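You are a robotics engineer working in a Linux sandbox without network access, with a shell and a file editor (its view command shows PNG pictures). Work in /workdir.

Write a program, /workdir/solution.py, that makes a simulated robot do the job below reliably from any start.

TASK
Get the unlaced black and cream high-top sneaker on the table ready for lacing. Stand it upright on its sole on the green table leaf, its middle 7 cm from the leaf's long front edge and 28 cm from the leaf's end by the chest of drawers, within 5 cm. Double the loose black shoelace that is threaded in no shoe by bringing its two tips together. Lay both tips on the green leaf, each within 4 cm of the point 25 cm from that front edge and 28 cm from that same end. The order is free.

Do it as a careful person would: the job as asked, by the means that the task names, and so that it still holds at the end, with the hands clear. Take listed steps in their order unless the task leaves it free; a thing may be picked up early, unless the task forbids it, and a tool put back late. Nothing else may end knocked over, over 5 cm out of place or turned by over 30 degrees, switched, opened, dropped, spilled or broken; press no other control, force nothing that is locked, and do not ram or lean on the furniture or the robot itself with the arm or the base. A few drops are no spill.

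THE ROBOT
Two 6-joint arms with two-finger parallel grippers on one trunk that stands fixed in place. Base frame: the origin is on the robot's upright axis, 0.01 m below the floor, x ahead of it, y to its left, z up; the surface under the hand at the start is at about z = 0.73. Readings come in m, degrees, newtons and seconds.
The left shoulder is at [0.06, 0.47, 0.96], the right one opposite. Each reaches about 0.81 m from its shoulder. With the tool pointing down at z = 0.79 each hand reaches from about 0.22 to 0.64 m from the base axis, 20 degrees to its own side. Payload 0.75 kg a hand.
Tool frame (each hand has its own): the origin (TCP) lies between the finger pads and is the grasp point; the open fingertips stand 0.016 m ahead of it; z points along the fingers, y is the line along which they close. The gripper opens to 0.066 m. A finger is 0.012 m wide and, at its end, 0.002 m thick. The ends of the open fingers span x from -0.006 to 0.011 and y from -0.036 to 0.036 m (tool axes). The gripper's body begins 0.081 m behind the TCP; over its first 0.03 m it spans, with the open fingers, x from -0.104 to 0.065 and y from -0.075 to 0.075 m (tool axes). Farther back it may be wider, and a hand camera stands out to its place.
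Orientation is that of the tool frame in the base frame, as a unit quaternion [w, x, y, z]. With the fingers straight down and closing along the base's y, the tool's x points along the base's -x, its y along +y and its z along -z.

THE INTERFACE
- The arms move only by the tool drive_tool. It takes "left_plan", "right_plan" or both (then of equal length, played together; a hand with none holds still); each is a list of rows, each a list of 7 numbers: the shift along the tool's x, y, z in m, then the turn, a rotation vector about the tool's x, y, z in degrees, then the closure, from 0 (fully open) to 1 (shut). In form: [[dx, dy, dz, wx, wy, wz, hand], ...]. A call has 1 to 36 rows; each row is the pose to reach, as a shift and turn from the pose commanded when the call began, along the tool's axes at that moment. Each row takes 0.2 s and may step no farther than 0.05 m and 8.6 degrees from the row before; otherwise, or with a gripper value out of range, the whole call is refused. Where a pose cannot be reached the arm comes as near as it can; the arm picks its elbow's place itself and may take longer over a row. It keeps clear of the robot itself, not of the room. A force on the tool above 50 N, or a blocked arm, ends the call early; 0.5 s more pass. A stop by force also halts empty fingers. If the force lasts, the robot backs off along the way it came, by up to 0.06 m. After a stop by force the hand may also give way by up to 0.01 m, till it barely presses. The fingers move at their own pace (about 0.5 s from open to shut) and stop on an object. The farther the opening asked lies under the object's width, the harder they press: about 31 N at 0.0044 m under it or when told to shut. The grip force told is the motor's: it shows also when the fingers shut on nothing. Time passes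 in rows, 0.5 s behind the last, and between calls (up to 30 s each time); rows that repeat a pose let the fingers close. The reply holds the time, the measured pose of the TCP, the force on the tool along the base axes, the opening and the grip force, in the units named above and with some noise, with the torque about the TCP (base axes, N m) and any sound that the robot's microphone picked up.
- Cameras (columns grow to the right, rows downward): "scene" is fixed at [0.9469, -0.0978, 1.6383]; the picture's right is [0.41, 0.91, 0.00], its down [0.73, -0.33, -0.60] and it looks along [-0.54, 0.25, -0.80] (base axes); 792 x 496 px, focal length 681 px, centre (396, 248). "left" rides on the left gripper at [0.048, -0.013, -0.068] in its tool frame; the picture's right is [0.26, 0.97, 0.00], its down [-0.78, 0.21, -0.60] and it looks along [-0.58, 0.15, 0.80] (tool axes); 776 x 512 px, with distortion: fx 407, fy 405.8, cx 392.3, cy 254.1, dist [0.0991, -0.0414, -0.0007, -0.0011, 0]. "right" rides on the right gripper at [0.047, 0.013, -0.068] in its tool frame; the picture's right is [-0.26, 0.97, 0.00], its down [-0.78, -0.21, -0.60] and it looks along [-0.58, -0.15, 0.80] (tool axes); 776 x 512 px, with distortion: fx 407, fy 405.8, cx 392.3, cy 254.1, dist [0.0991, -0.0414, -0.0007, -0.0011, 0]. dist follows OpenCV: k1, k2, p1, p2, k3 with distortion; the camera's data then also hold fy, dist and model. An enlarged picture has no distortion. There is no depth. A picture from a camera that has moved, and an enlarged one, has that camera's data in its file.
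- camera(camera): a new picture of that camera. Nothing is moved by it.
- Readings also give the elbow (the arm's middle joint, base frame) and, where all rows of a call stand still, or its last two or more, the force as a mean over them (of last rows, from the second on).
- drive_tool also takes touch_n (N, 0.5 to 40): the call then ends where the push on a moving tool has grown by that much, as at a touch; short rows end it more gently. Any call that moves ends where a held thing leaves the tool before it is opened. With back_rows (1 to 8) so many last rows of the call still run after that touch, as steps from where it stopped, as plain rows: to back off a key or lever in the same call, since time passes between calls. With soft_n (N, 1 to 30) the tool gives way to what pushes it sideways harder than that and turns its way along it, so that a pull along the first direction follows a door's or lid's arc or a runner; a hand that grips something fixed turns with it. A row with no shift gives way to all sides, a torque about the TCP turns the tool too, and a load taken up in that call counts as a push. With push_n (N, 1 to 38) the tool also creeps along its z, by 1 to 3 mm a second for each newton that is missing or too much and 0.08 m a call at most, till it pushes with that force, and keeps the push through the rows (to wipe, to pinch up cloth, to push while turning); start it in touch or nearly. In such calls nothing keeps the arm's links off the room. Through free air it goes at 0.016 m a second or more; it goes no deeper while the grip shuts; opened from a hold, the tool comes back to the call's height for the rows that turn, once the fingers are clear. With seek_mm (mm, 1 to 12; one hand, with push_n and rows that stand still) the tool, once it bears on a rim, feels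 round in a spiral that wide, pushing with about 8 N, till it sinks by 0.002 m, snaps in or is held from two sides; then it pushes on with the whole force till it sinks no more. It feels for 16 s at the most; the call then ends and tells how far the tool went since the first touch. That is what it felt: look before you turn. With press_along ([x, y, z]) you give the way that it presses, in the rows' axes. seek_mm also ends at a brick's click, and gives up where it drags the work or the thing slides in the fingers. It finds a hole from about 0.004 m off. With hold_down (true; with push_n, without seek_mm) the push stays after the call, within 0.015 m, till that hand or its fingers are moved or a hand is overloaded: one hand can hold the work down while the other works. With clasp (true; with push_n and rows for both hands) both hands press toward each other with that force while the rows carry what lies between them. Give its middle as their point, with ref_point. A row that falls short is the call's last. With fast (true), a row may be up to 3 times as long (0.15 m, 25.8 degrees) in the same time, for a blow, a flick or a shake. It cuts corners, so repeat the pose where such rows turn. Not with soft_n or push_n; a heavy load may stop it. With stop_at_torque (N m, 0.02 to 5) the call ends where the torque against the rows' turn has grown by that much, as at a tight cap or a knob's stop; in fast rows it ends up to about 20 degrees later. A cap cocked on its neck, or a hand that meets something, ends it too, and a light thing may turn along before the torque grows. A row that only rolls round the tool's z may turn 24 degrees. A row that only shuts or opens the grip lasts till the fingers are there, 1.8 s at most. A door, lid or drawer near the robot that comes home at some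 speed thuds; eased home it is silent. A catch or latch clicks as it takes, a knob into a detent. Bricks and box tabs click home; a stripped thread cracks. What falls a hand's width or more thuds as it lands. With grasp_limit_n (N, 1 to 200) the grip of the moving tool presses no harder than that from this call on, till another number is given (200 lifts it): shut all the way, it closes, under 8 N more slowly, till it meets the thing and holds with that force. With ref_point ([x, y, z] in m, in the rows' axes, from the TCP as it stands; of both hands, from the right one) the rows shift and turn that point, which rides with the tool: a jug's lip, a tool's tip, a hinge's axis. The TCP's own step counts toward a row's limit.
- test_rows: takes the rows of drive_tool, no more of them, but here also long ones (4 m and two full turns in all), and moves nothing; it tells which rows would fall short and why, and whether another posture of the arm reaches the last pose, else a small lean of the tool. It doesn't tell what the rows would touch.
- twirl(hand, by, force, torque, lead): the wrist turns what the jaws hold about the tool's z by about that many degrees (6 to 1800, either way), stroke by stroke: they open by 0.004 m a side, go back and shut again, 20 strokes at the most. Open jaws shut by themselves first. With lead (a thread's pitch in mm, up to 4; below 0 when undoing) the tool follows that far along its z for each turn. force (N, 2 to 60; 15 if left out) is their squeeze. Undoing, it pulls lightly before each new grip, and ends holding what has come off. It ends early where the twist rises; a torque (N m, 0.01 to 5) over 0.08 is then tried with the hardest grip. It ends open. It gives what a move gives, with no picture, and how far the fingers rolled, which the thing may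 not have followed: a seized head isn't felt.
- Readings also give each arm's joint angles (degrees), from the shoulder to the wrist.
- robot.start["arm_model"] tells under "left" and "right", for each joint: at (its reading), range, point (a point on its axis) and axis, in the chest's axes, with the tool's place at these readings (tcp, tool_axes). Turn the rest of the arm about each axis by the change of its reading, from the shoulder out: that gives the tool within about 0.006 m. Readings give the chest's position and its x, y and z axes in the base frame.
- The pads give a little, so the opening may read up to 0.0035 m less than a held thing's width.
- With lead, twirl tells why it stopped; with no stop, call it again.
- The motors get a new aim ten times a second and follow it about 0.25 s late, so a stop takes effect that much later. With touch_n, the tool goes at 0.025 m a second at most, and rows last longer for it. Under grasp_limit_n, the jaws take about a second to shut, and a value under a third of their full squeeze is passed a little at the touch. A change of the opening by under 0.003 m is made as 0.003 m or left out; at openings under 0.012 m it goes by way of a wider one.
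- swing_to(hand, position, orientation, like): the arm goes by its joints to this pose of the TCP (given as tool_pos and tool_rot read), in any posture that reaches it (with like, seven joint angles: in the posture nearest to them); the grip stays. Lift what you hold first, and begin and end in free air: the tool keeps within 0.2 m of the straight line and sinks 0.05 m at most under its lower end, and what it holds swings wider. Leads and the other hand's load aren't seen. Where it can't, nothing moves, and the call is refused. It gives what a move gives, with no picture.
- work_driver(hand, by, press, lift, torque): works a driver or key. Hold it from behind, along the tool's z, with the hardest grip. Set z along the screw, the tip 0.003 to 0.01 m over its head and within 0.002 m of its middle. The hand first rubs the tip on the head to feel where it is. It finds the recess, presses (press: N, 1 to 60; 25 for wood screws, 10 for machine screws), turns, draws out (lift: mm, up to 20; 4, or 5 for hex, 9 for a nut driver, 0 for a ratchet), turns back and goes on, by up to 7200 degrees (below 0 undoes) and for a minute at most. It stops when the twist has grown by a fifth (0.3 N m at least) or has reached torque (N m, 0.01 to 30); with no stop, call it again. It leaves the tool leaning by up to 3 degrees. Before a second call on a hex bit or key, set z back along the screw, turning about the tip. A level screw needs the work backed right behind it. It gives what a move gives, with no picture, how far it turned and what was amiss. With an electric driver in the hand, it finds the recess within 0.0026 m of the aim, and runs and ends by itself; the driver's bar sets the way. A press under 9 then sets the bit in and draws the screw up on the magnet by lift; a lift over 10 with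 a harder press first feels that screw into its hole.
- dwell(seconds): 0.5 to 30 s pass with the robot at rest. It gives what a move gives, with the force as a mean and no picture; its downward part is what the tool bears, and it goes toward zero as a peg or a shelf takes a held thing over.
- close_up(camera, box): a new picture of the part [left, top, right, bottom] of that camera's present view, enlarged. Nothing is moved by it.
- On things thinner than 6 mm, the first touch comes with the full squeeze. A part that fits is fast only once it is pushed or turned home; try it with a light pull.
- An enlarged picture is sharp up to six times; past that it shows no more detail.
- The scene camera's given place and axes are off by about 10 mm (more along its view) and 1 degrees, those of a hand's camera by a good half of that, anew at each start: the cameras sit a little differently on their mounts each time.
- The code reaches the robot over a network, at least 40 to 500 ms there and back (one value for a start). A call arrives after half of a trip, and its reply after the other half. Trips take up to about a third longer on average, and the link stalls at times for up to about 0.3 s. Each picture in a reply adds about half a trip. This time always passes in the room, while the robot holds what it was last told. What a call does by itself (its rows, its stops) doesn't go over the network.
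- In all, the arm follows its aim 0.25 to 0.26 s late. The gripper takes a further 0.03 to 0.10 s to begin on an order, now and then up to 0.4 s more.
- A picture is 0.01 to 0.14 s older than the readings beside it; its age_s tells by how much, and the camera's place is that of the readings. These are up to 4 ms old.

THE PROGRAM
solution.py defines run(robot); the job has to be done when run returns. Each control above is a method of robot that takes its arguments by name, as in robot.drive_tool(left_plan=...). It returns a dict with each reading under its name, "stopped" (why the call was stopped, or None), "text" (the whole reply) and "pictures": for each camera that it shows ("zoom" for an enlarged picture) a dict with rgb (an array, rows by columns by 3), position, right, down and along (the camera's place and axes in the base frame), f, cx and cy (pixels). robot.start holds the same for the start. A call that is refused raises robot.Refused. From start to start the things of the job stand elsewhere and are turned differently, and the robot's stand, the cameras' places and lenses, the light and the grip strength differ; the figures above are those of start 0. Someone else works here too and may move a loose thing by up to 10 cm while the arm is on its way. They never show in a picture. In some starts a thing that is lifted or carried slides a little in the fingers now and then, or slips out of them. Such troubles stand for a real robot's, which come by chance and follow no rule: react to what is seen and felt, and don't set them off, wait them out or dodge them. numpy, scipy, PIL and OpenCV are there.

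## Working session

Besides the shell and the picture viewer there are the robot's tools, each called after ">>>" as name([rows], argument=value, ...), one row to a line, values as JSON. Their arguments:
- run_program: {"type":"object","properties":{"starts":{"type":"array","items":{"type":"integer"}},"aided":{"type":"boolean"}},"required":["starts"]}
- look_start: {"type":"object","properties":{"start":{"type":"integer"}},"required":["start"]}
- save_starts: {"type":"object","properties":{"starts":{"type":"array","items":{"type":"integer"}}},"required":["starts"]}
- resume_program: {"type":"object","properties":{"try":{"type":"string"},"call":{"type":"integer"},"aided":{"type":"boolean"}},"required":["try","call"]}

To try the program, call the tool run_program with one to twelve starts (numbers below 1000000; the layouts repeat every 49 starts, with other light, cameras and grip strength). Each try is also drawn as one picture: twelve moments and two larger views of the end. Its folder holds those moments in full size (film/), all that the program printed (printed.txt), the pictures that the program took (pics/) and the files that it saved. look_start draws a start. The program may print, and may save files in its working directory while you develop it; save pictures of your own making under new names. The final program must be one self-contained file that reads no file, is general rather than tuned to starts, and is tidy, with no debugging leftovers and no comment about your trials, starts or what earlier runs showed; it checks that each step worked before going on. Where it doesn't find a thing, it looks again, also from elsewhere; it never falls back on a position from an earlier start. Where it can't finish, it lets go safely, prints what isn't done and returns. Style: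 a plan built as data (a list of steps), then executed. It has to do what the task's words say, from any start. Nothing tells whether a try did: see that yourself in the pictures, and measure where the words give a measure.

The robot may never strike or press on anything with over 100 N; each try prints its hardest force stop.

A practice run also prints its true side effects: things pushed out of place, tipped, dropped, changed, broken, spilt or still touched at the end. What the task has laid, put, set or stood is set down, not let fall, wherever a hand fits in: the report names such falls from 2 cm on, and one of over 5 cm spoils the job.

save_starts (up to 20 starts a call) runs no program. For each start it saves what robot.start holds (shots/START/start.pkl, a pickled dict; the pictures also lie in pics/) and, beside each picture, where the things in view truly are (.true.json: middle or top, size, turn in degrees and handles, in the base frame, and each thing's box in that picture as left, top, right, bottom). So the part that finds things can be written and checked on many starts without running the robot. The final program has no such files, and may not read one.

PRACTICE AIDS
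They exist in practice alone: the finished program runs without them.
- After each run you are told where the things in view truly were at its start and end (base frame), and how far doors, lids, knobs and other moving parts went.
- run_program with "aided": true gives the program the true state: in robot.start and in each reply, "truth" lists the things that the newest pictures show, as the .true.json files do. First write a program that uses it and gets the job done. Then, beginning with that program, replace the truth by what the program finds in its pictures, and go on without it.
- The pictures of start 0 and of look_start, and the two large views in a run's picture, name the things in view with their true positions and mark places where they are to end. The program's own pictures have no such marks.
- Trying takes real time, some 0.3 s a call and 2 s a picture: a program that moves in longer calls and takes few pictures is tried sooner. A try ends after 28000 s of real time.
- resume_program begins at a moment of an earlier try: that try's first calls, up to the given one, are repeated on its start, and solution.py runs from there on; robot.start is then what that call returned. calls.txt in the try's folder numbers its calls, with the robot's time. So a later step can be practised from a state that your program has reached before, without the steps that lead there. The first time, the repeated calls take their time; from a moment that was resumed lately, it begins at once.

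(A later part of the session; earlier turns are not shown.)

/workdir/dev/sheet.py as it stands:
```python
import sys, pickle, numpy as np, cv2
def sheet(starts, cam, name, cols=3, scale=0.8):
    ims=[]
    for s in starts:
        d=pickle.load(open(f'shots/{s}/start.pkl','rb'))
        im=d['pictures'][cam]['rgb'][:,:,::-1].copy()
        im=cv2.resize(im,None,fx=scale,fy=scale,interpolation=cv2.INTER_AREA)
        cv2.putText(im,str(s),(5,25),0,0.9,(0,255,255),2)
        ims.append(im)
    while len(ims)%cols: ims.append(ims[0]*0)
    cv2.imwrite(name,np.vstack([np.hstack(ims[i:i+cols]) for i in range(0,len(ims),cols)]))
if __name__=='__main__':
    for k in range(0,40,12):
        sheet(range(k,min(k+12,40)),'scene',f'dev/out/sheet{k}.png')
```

View /workdir/dev/out/sheet0.png

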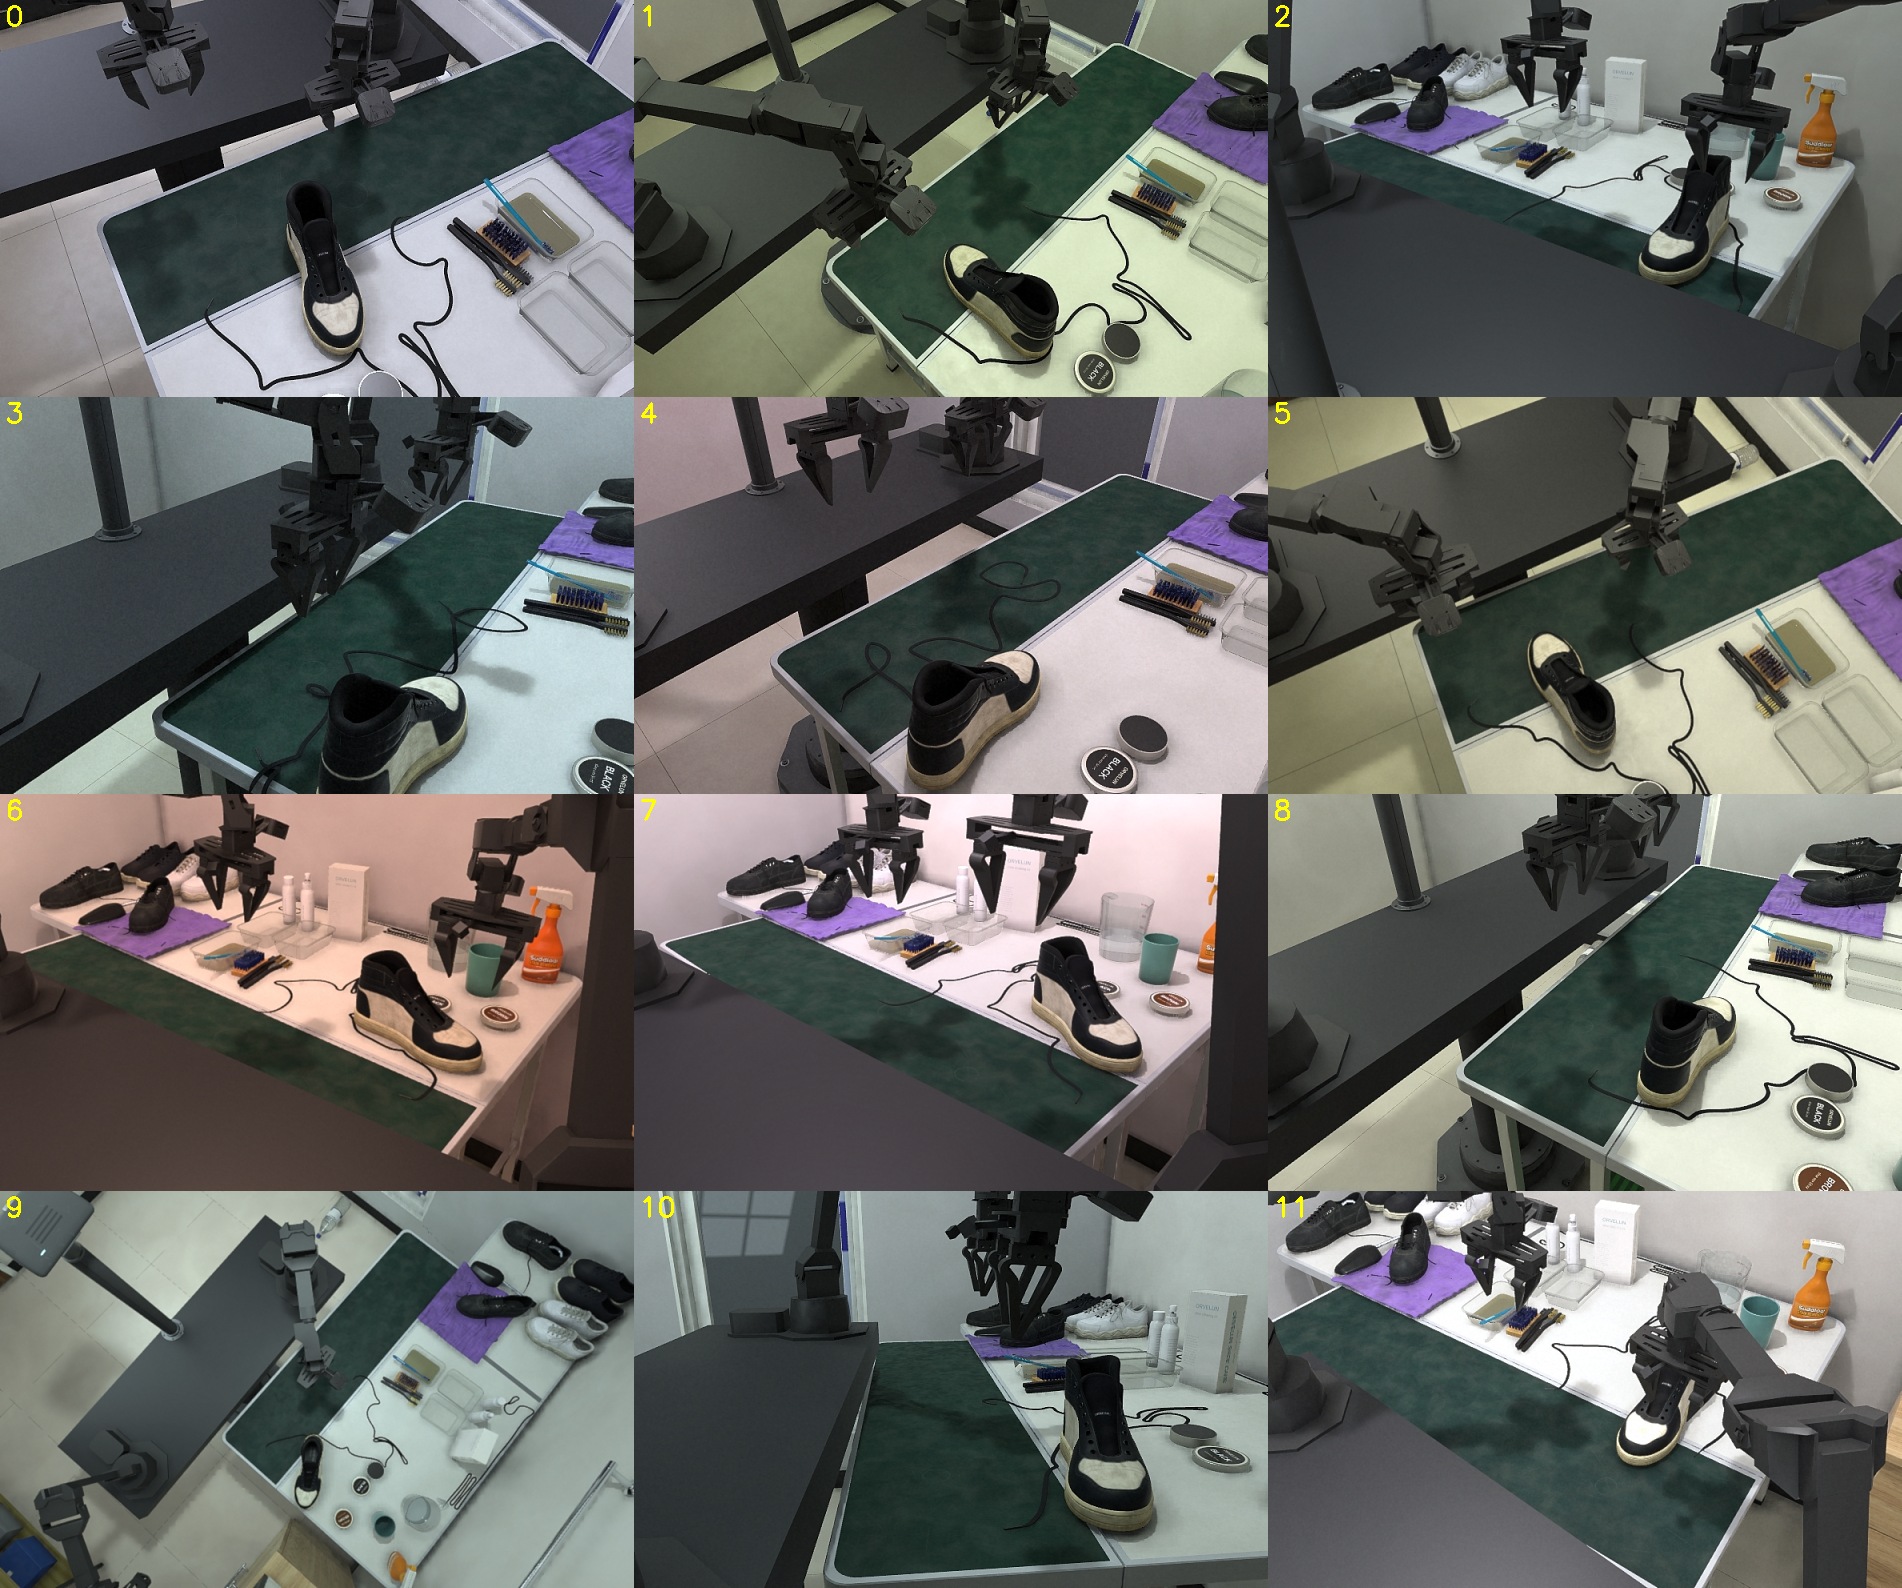

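View /workdir/dev/out/sheet12.png

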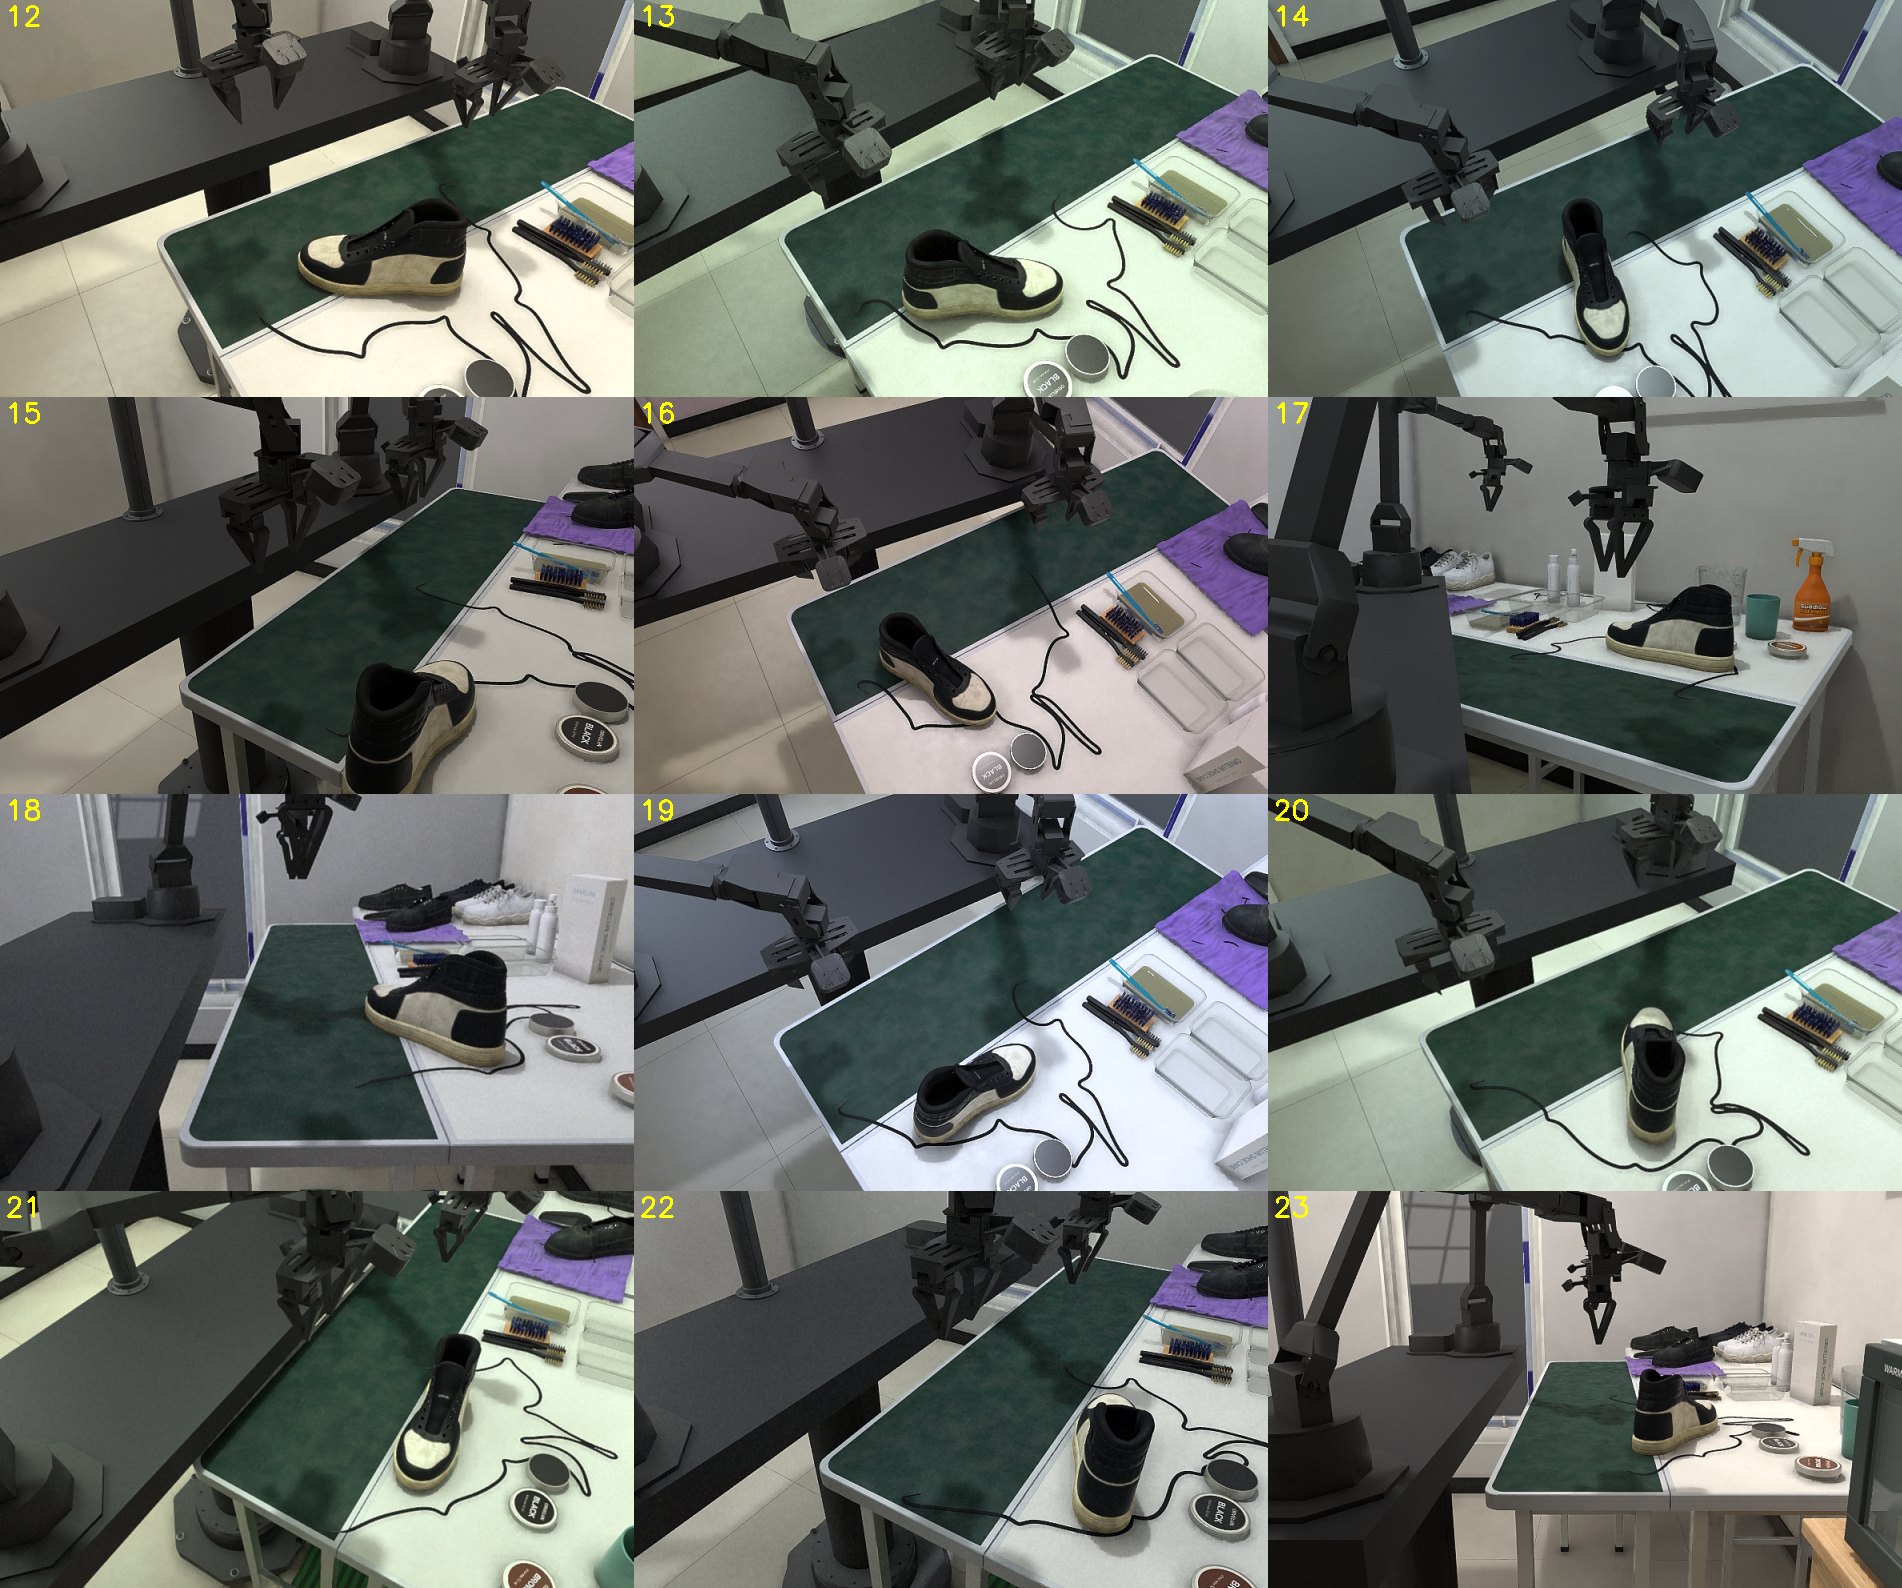

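```bash
cd /workdir; python3 -c "
import sys; sys.path.insert(0,'dev')
from sheet import sheet
sheet(range(24,36),'scene','dev/out/sheet24.png')
sheet(range(36,48),'scene','dev/out/sheet36.png')
sheet(range(48,60),'scene','dev/out/sheet48.png')
"
cat > dev/truth.py <<'E'
import json,pickle,numpy as np,os
def things(s):
    out={}
    for c in ['scene','left','right']:
        p=f'/workdir/shots/{s}/pics/000_{c}.true.json'
        if not os.path.exists(p): continue
        for t in json.load(open(p))['things']:
            key=(t['name'],tuple(t.get('centre',t.get('top',[]))))
            out[key]=t
    return list(out.values())
def leaf_frame(s):
    L=[t for t in things(s) if t['name']=='table front leaf'][0]
    a=np.radians(L['yaw']); u=-np.array([np.cos(a),np.sin(a)]) # along leaf to the left
    if u[1]<0:u=-u
    v=np.array([u[1],-u[0]])
    c=np.array(L['top'][:2]); o=c-u*L['size'][0]/2-v*L['size'][1]/2
    return o,u,v,L
if __name__=='__main__':
  for s in range(60):
    T=things(s)
    try: o,u,v,L=leaf_frame(s)
    except Exception as e: print(s,'noleaf'); continue
    sh=[t for t in T if t['name']=='high-top sneaker'][0]
    tips=[t for t in T if t['name']=='lace tip']
    f=lambda p:np.round([ (np.array(p[:2])-o)@v,(np.array(p[:2])-o)@u],3).tolist()
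    print(s,'corner',o.round(3),L['top'][2],L['size'],L['yaw'],'shoe',sh['centre'][:2],f(sh['centre']),sh['size'],sh['yaw'],sh['tilt'],'tips',[(f(t['centre']),t['yaw']) for t in tips])
E
python3 dev/truth.py
```

```text
0 corner [ 0.219 -0.22 ] 0.73 [1.195, 0.3] -86.0 shoe [0.531, 0.126] [0.335, 0.323] [0.288, 0.107, 0.151] -8.0 0 tips [([0.287, 0.538], 79.0), ([0.277, 0.125], 134.0)]
1 corner [ 0.226 -0.269] 0.717 [1.195, 0.3] -93.0 shoe [0.56, -0.091] [0.324, 0.195] [0.288, 0.107, 0.151] 172.0 0 tips [([0.22, 0.434], -178.0), ([0.202, 0.045], 157.0)]
2 corner [ 0.16 -0.26] 0.712 [1.195, 0.3] -92.0 shoe [0.458, -0.106] [0.292, 0.164] [0.288, 0.107, 0.151] -179.0 0 tips [([0.172, 0.512], 179.0), ([0.183, 0.018], -171.0)]
3 corner [ 0.144 -0.258] 0.722 [1.195, 0.3] -92.0 shoe [0.477, -0.152] [0.329, 0.117] [0.288, 0.107, 0.151] 86.0 0 tips [([0.21, 0.537], 142.0), ([0.182, 0.022], 144.0)]
4 corner [ 0.18  -0.262] 0.714 [1.195, 0.3] -94.0 shoe [0.55, -0.131] [0.36, 0.156] [0.288, 0.107, 0.151] 93.0 0 tips [([0.165, 0.505], -68.0), ([0.189, 0.024], -48.0)]
5 corner [ 0.149 -0.238] 0.711 [1.195, 0.3] -93.0 shoe [0.459, 0.001] [0.297, 0.255] [0.288, 0.107, 0.151] -176.0 0 tips [([0.21, 0.463], 97.0), ([0.229, 0.065], 106.0)]
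6 corner [ 0.127 -0.264] 0.721 [1.195, 0.3] -94.0 shoe [0.544, -0.109] [0.406, 0.183] [0.288, 0.107, 0.151] -99.0 0 tips [([0.292, 0.496], 119.0), ([0.241, 0.107], 95.0)]
7 corner [ 0.216 -0.235] 0.715 [1.195, 0.3] -95.0 shoe [0.599, -0.115] [0.371, 0.153] [0.288, 0.107, 0.151] -117.0 0 tips [([0.193, 0.517], 89.0), ([0.196, 0.049], -172.0)]
8 corner [ 0.185 -0.264] 0.721 [1.195, 0.3] -88.0 shoe [0.507, -0.004] [0.331, 0.249] [0.288, 0.107, 0.151] 87.0 0 tips [([0.196, 0.572], 178.0), ([0.211, 0.118], 91.0)]
9 corner [ 0.185 -0.21 ] 0.724 [1.195, 0.3] -92.0 shoe [0.552, -0.092] [0.362, 0.131] [0.288, 0.107, 0.151] -59.0 0 tips [([0.264, 0.514], -62.0)]
10 corner [ 0.171 -0.249] 0.713 [1.195, 0.3] -89.0 shoe [0.521, -0.06] [0.353, 0.183] [0.288, 0.107, 0.151] -98.0 0 tips [([0.259, 0.53], -36.0), ([0.21, 0.071], -169.0)]
11 corner [ 0.241 -0.254] 0.722 [1.195, 0.3] -86.0 shoe [0.555, -0.014] [0.33, 0.217] [0.288, 0.107, 0.151] -172.0 0 tips [([0.277, 0.463], 128.0), ([0.289, 0.116], 173.0)]
12 corner [ 0.213 -0.262] 0.728 [1.195, 0.3] -91.0 shoe [0.518, 0.033] [0.3, 0.3] [0.288, 0.107, 0.151] -129.0 0 tips [([0.261, 0.079], 173.0)]
13 corner [ 0.186 -0.264] 0.72 [1.195, 0.3] -95.0 shoe [0.568, -0.056] [0.362, 0.241] [0.288, 0.107, 0.151] 54.0 0 tips [([0.265, 0.526], 102.0), ([0.255, 0.043], -74.0)]
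14 corner [ 0.213 -0.216] 0.729 [1.195, 0.3] -93.0 shoe [0.558, 0.067] [0.33, 0.301] [0.288, 0.107, 0.151] -18.0 0 tips [([0.255, 0.419], -75.0), ([0.267, 0.054], -9.0)]
15 corner [ 0.227 -0.273] 0.727 [1.195, 0.3] -86.0 shoe [0.575, -0.157] [0.355, 0.091] [0.288, 0.107, 0.151] 92.0 0 tips [([0.188, 0.512], 71.0), ([0.256, 0.045], 180.0)]
16 corner [ 0.233 -0.195] 0.726 [1.195, 0.3] -84.0 shoe [0.54, 0.059] [0.332, 0.22] [0.288, 0.107, 0.151] 32.0 0 tips [([0.273, 0.074], 33.0)]
17 corner [ 0.48  -0.346] 0.725 [1.195, 0.3] -48.0 shoe [0.603, 0.145] [0.42, 0.283] [0.288, 0.107, 0.151] 128.0 0 tips [([0.225, 0.16], -52.0), ([0.73, 0.86], -113.0)]
18 corner [ 0.189 -0.309] 0.728 [1.195, 0.3] -95.0 shoe [0.558, -0.047] [0.344, 0.293] [0.288, 0.107, 0.151] 120.0 0 tips [([0.256, 0.5], -171.0), ([0.222, 0.121], -149.0)]
19 corner [ 0.263 -0.217] 0.728 [1.195, 0.3] -83.0 shoe [0.594, 0.094] [0.367, 0.269] [0.288, 0.107, 0.151] 96.0 0 tips [([0.218, 0.526], 88.0), ([0.222, 0.046], 114.0)]
20 corner [ 0.221 -0.259] 0.718 [1.195, 0.3] -87.0 shoe [0.542, 0.073] [0.337, 0.314] [0.288, 0.107, 0.151] 145.0 0 tips [([0.199, 0.443], 111.0), ([0.175, 0.046], 82.0)]
21 corner [ 0.149 -0.25 ] 0.724 [1.195, 0.3] -91.0 shoe [0.5, 0.032] [0.346, 0.288] [0.288, 0.107, 0.151] -85.0 0 tips [([0.273, 0.442], -155.0), ([0.282, 0.014], -151.0)]
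22 corner [ 0.198 -0.252] 0.72 [1.195, 0.3] -90.0 shoe [0.581, -0.01] [0.383, 0.242] [0.288, 0.107, 0.151] 105.0 0 tips [([0.223, 0.5], 100.0), ([0.166, 0.028], 47.0)]
23 corner [ 0.212 -0.223] 0.714 [1.195, 0.3] -90.0 shoe [0.567, 0.07] [0.355, 0.293] [0.288, 0.107, 0.151] 53.0 0 tips [([0.232, 0.65], 40.0), ([0.247, 0.084], 138.0)]
24 corner [ 0.14  -0.305] 0.728 [1.195, 0.3] -96.0 shoe [0.562, -0.083] [0.396, 0.264] [0.288, 0.107, 0.151] 84.0 0 tips [([0.253, 0.542], -101.0), ([0.278, 0.072], -69.0)]
25 corner [ 0.157 -0.266] 0.715 [1.195, 0.3] -94.0 shoe [0.498, 0.001] [0.322, 0.29] [0.288, 0.107, 0.151] 101.0 0 tips [([0.223, 0.574], -53.0), ([0.3, 0.14], -73.0)]
26 corner [ 0.161 -0.279] 0.721 [1.195, 0.3] -89.0 shoe [0.527, -0.1] [0.369, 0.173] [0.288, 0.107, 0.151] -86.0 0 tips [([0.302, 0.577], 138.0), ([0.173, 0.097], -91.0)]
27 corner [ 0.17  -0.211] 0.723 [1.195, 0.3] -93.0 shoe [0.54, -0.025] [0.36, 0.205] [0.288, 0.107, 0.151] -74.0 0 tips [([0.227, 0.551], -73.0), ([0.252, 0.052], -64.0)]
28 corner [ 0.197 -0.269] 0.72 [1.195, 0.3] -85.0 shoe [0.561, -0.023] [0.384, 0.214] [0.288, 0.107, 0.151] 108.0 0 tips [([0.252, 0.476], -43.0), ([0.307, 0.064], 11.0)]
29 corner [ 0.212 -0.263] 0.722 [1.195, 0.3] -86.0 shoe [0.595, 0.098] [0.407, 0.333] [0.288, 0.107, 0.151] 85.0 0 tips [([0.154, 0.052], -179.0), ([0.373, 0.887], -154.0)]
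30 corner [ 0.186 -0.276] 0.728 [1.195, 0.3] -90.0 shoe [0.494, -0.038] [0.308, 0.238] [0.288, 0.107, 0.151] -149.0 0 tips [([0.216, 0.428], -61.0)]
31 corner [ 0.195 -0.311] 0.724 [1.195, 0.3] -94.0 shoe [0.577, -0.118] [0.368, 0.219] [0.288, 0.107, 0.151] -4.0 0 tips [([0.249, 0.399], -129.0)]
32 corner [ 0.213 -0.208] 0.715 [1.195, 0.3] -88.0 shoe [0.536, 0.059] [0.332, 0.256] [0.288, 0.107, 0.151] -116.0 0 tips [([0.304, 0.517], 87.0), ([0.272, 0.018], 69.0)]
33 corner [ 0.245 -0.282] 0.723 [1.195, 0.3] -87.0 shoe [0.566, -0.038] [0.333, 0.226] [0.288, 0.107, 0.151] -29.0 0 tips [([0.243, 0.523], 59.0), ([0.18, 0.033], -73.0)]
34 corner [ 0.151 -0.296] 0.724 [1.195, 0.3] -96.0 shoe [0.509, -0.151] [0.341, 0.181] [0.288, 0.107, 0.151] 44.0 0 tips [([0.269, 0.383], 50.0), ([0.205, 0.033], 95.0)]
35 corner [ 0.208 -0.22 ] 0.729 [1.195, 0.3] -89.0 shoe [0.554, 0.085] [0.351, 0.299] [0.288, 0.107, 0.151] -126.0 0 tips [([0.209, 0.44], -170.0), ([0.227, 0.12], -150.0)]
36 corner [ 0.2   -0.258] 0.715 [1.195, 0.3] -93.0 shoe [0.539, -0.033] [0.327, 0.242] [0.288, 0.107, 0.151] -152.0 0 tips [([0.227, 0.488], -49.0), ([0.182, 0.006], -124.0)]
37 corner [ 0.2   -0.298] 0.713 [1.195, 0.3] -95.0 shoe [0.574, -0.218] [0.365, 0.112] [0.288, 0.107, 0.151] -93.0 0 tips [([0.282, 0.454], 35.0), ([0.262, 0.062], 124.0)]
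38 corner [ 0.186 -0.286] 0.72 [1.195, 0.3] -92.0 shoe [0.592, -0.107] [0.399, 0.193] [0.288, 0.107, 0.151] 84.0 0 tips [([0.218, 0.503], -73.0), ([0.253, 0.028], -129.0)]
39 corner [ 0.253 -0.257] 0.73 [1.195, 0.3] -87.0 shoe [0.598, 0.084] [0.362, 0.322] [0.288, 0.107, 0.151] -68.0 0 tips [([0.226, 0.573], -97.0), ([0.225, 0.09], 128.0)]
40 corner [ 0.191 -0.276] 0.72 [1.195, 0.3] -93.0 shoe [0.589, -0.099] [0.388, 0.197] [0.288, 0.107, 0.151] 88.0 0 tips [([0.229, 0.382], 28.0), ([0.213, 0.123], 128.0)]
41 corner [ 0.177 -0.26 ] 0.726 [1.195, 0.3] -86.0 shoe [0.533, 0.041] [0.376, 0.275] [0.288, 0.107, 0.151] 97.0 0 tips [([0.192, 0.527], -38.0), ([0.296, 0.066], 39.0)]
42 corner [ 0.19 -0.26] 0.713 [1.195, 0.3] -92.0 shoe [0.544, 0.037] [0.343, 0.309] [0.288, 0.107, 0.151] 67.0 0 tips [([0.258, 0.417], 41.0), ([0.19, 0.06], 0.0)]
43 corner [ 0.181 -0.224] 0.728 [1.195, 0.3] -84.0 shoe [0.525, 0.055] [0.371, 0.241] [0.288, 0.107, 0.151] -82.0 0 tips [([0.236, 0.587], -178.0), ([0.253, 0.117], -104.0)]
44 corner [ 0.171 -0.245] 0.718 [1.195, 0.3] -96.0 shoe [0.527, -0.065] [0.335, 0.216] [0.288, 0.107, 0.151] 81.0 0 tips [([0.262, 0.482], 49.0), ([0.197, 0.037], -168.0)]
45 corner [ 0.166 -0.231] 0.715 [1.195, 0.3] -86.0 shoe [0.506, -0.013] [0.354, 0.193] [0.288, 0.107, 0.151] 85.0 0 tips []
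46 corner [ 0.165 -0.221] 0.719 [1.195, 0.3] -92.0 shoe [0.559, 0.106] [0.382, 0.34] [0.288, 0.107, 0.151] -107.0 0 tips [([0.204, 0.54], 141.0), ([0.281, 0.186], 41.0)]
47 corner [ 0.121 -0.327] 0.716 [1.195, 0.3] -97.0 shoe [0.564, -0.079] [0.409, 0.3] [0.288, 0.107, 0.151] 92.0 0 tips [([0.255, 0.477], 6.0), ([0.228, 0.102], 34.0)]
48 corner [ 0.219 -0.277] 0.718 [1.195, 0.3] -88.0 shoe [0.512, -0.044] [0.301, 0.223] [0.288, 0.107, 0.151] 176.0 0 tips [([0.306, 0.416], 134.0), ([0.292, 0.101], -2.0)]
49 corner [ 0.219 -0.22 ] 0.73 [1.195, 0.3] -86.0 shoe [0.531, 0.126] [0.335, 0.323] [0.288, 0.107, 0.151] -8.0 0 tips [([0.287, 0.538], 79.0), ([0.277, 0.125], 133.0)]
50 corner [ 0.226 -0.269] 0.717 [1.195, 0.3] -93.0 shoe [0.56, -0.091] [0.324, 0.195] [0.288, 0.107, 0.151] 172.0 0 tips [([0.221, 0.434], -178.0), ([0.202, 0.044], 160.0)]
51 corner [ 0.16 -0.26] 0.712 [1.195, 0.3] -92.0 shoe [0.458, -0.105] [0.292, 0.165] [0.288, 0.107, 0.151] -179.0 0 tips [([0.172, 0.512], 179.0), ([0.182, 0.022], -177.0)]
52 corner [ 0.144 -0.258] 0.722 [1.195, 0.3] -92.0 shoe [0.477, -0.152] [0.329, 0.117] [0.288, 0.107, 0.151] 86.0 0 tips [([0.21, 0.537], 141.0), ([0.182, 0.022], 144.0)]
53 corner [ 0.18  -0.262] 0.714 [1.195, 0.3] -94.0 shoe [0.55, -0.131] [0.36, 0.156] [0.288, 0.107, 0.151] 93.0 0 tips [([0.168, 0.506], -64.0), ([0.185, 0.022], -55.0)]
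54 corner [ 0.149 -0.238] 0.711 [1.195, 0.3] -93.0 shoe [0.459, 0.001] [0.297, 0.255] [0.288, 0.107, 0.151] -176.0 0 tips [([0.229, 0.065], 107.0)]
55 corner [ 0.127 -0.264] 0.721 [1.195, 0.3] -94.0 shoe [0.544, -0.109] [0.406, 0.183] [0.288, 0.107, 0.151] -99.0 0 tips [([0.293, 0.497], 115.0), ([0.243, 0.108], 93.0)]
56 corner [ 0.216 -0.235] 0.715 [1.195, 0.3] -95.0 shoe [0.599, -0.115] [0.371, 0.153] [0.288, 0.107, 0.151] -117.0 0 tips [([0.193, 0.517], 89.0), ([0.199, 0.049], -166.0)]
57 corner [ 0.185 -0.264] 0.721 [1.195, 0.3] -88.0 shoe [0.507, -0.004] [0.331, 0.249] [0.288, 0.107, 0.151] 87.0 0 tips [([0.196, 0.573], 176.0), ([0.211, 0.118], 91.0)]
58 corner [ 0.185 -0.21 ] 0.724 [1.195, 0.3] -92.0 shoe [0.552, -0.092] [0.362, 0.131] [0.288, 0.107, 0.151] -59.0 0 tips [([0.264, 0.514], -62.0), ([0.179, 0.077], -43.0)]
59 corner [ 0.171 -0.249] 0.713 [1.195, 0.3] -89.0 shoe [0.521, -0.06] [0.353, 0.183] [0.288, 0.107, 0.151] -98.0 0 tips [([0.258, 0.531], -36.0), ([0.211, 0.069], -164.0)]
```

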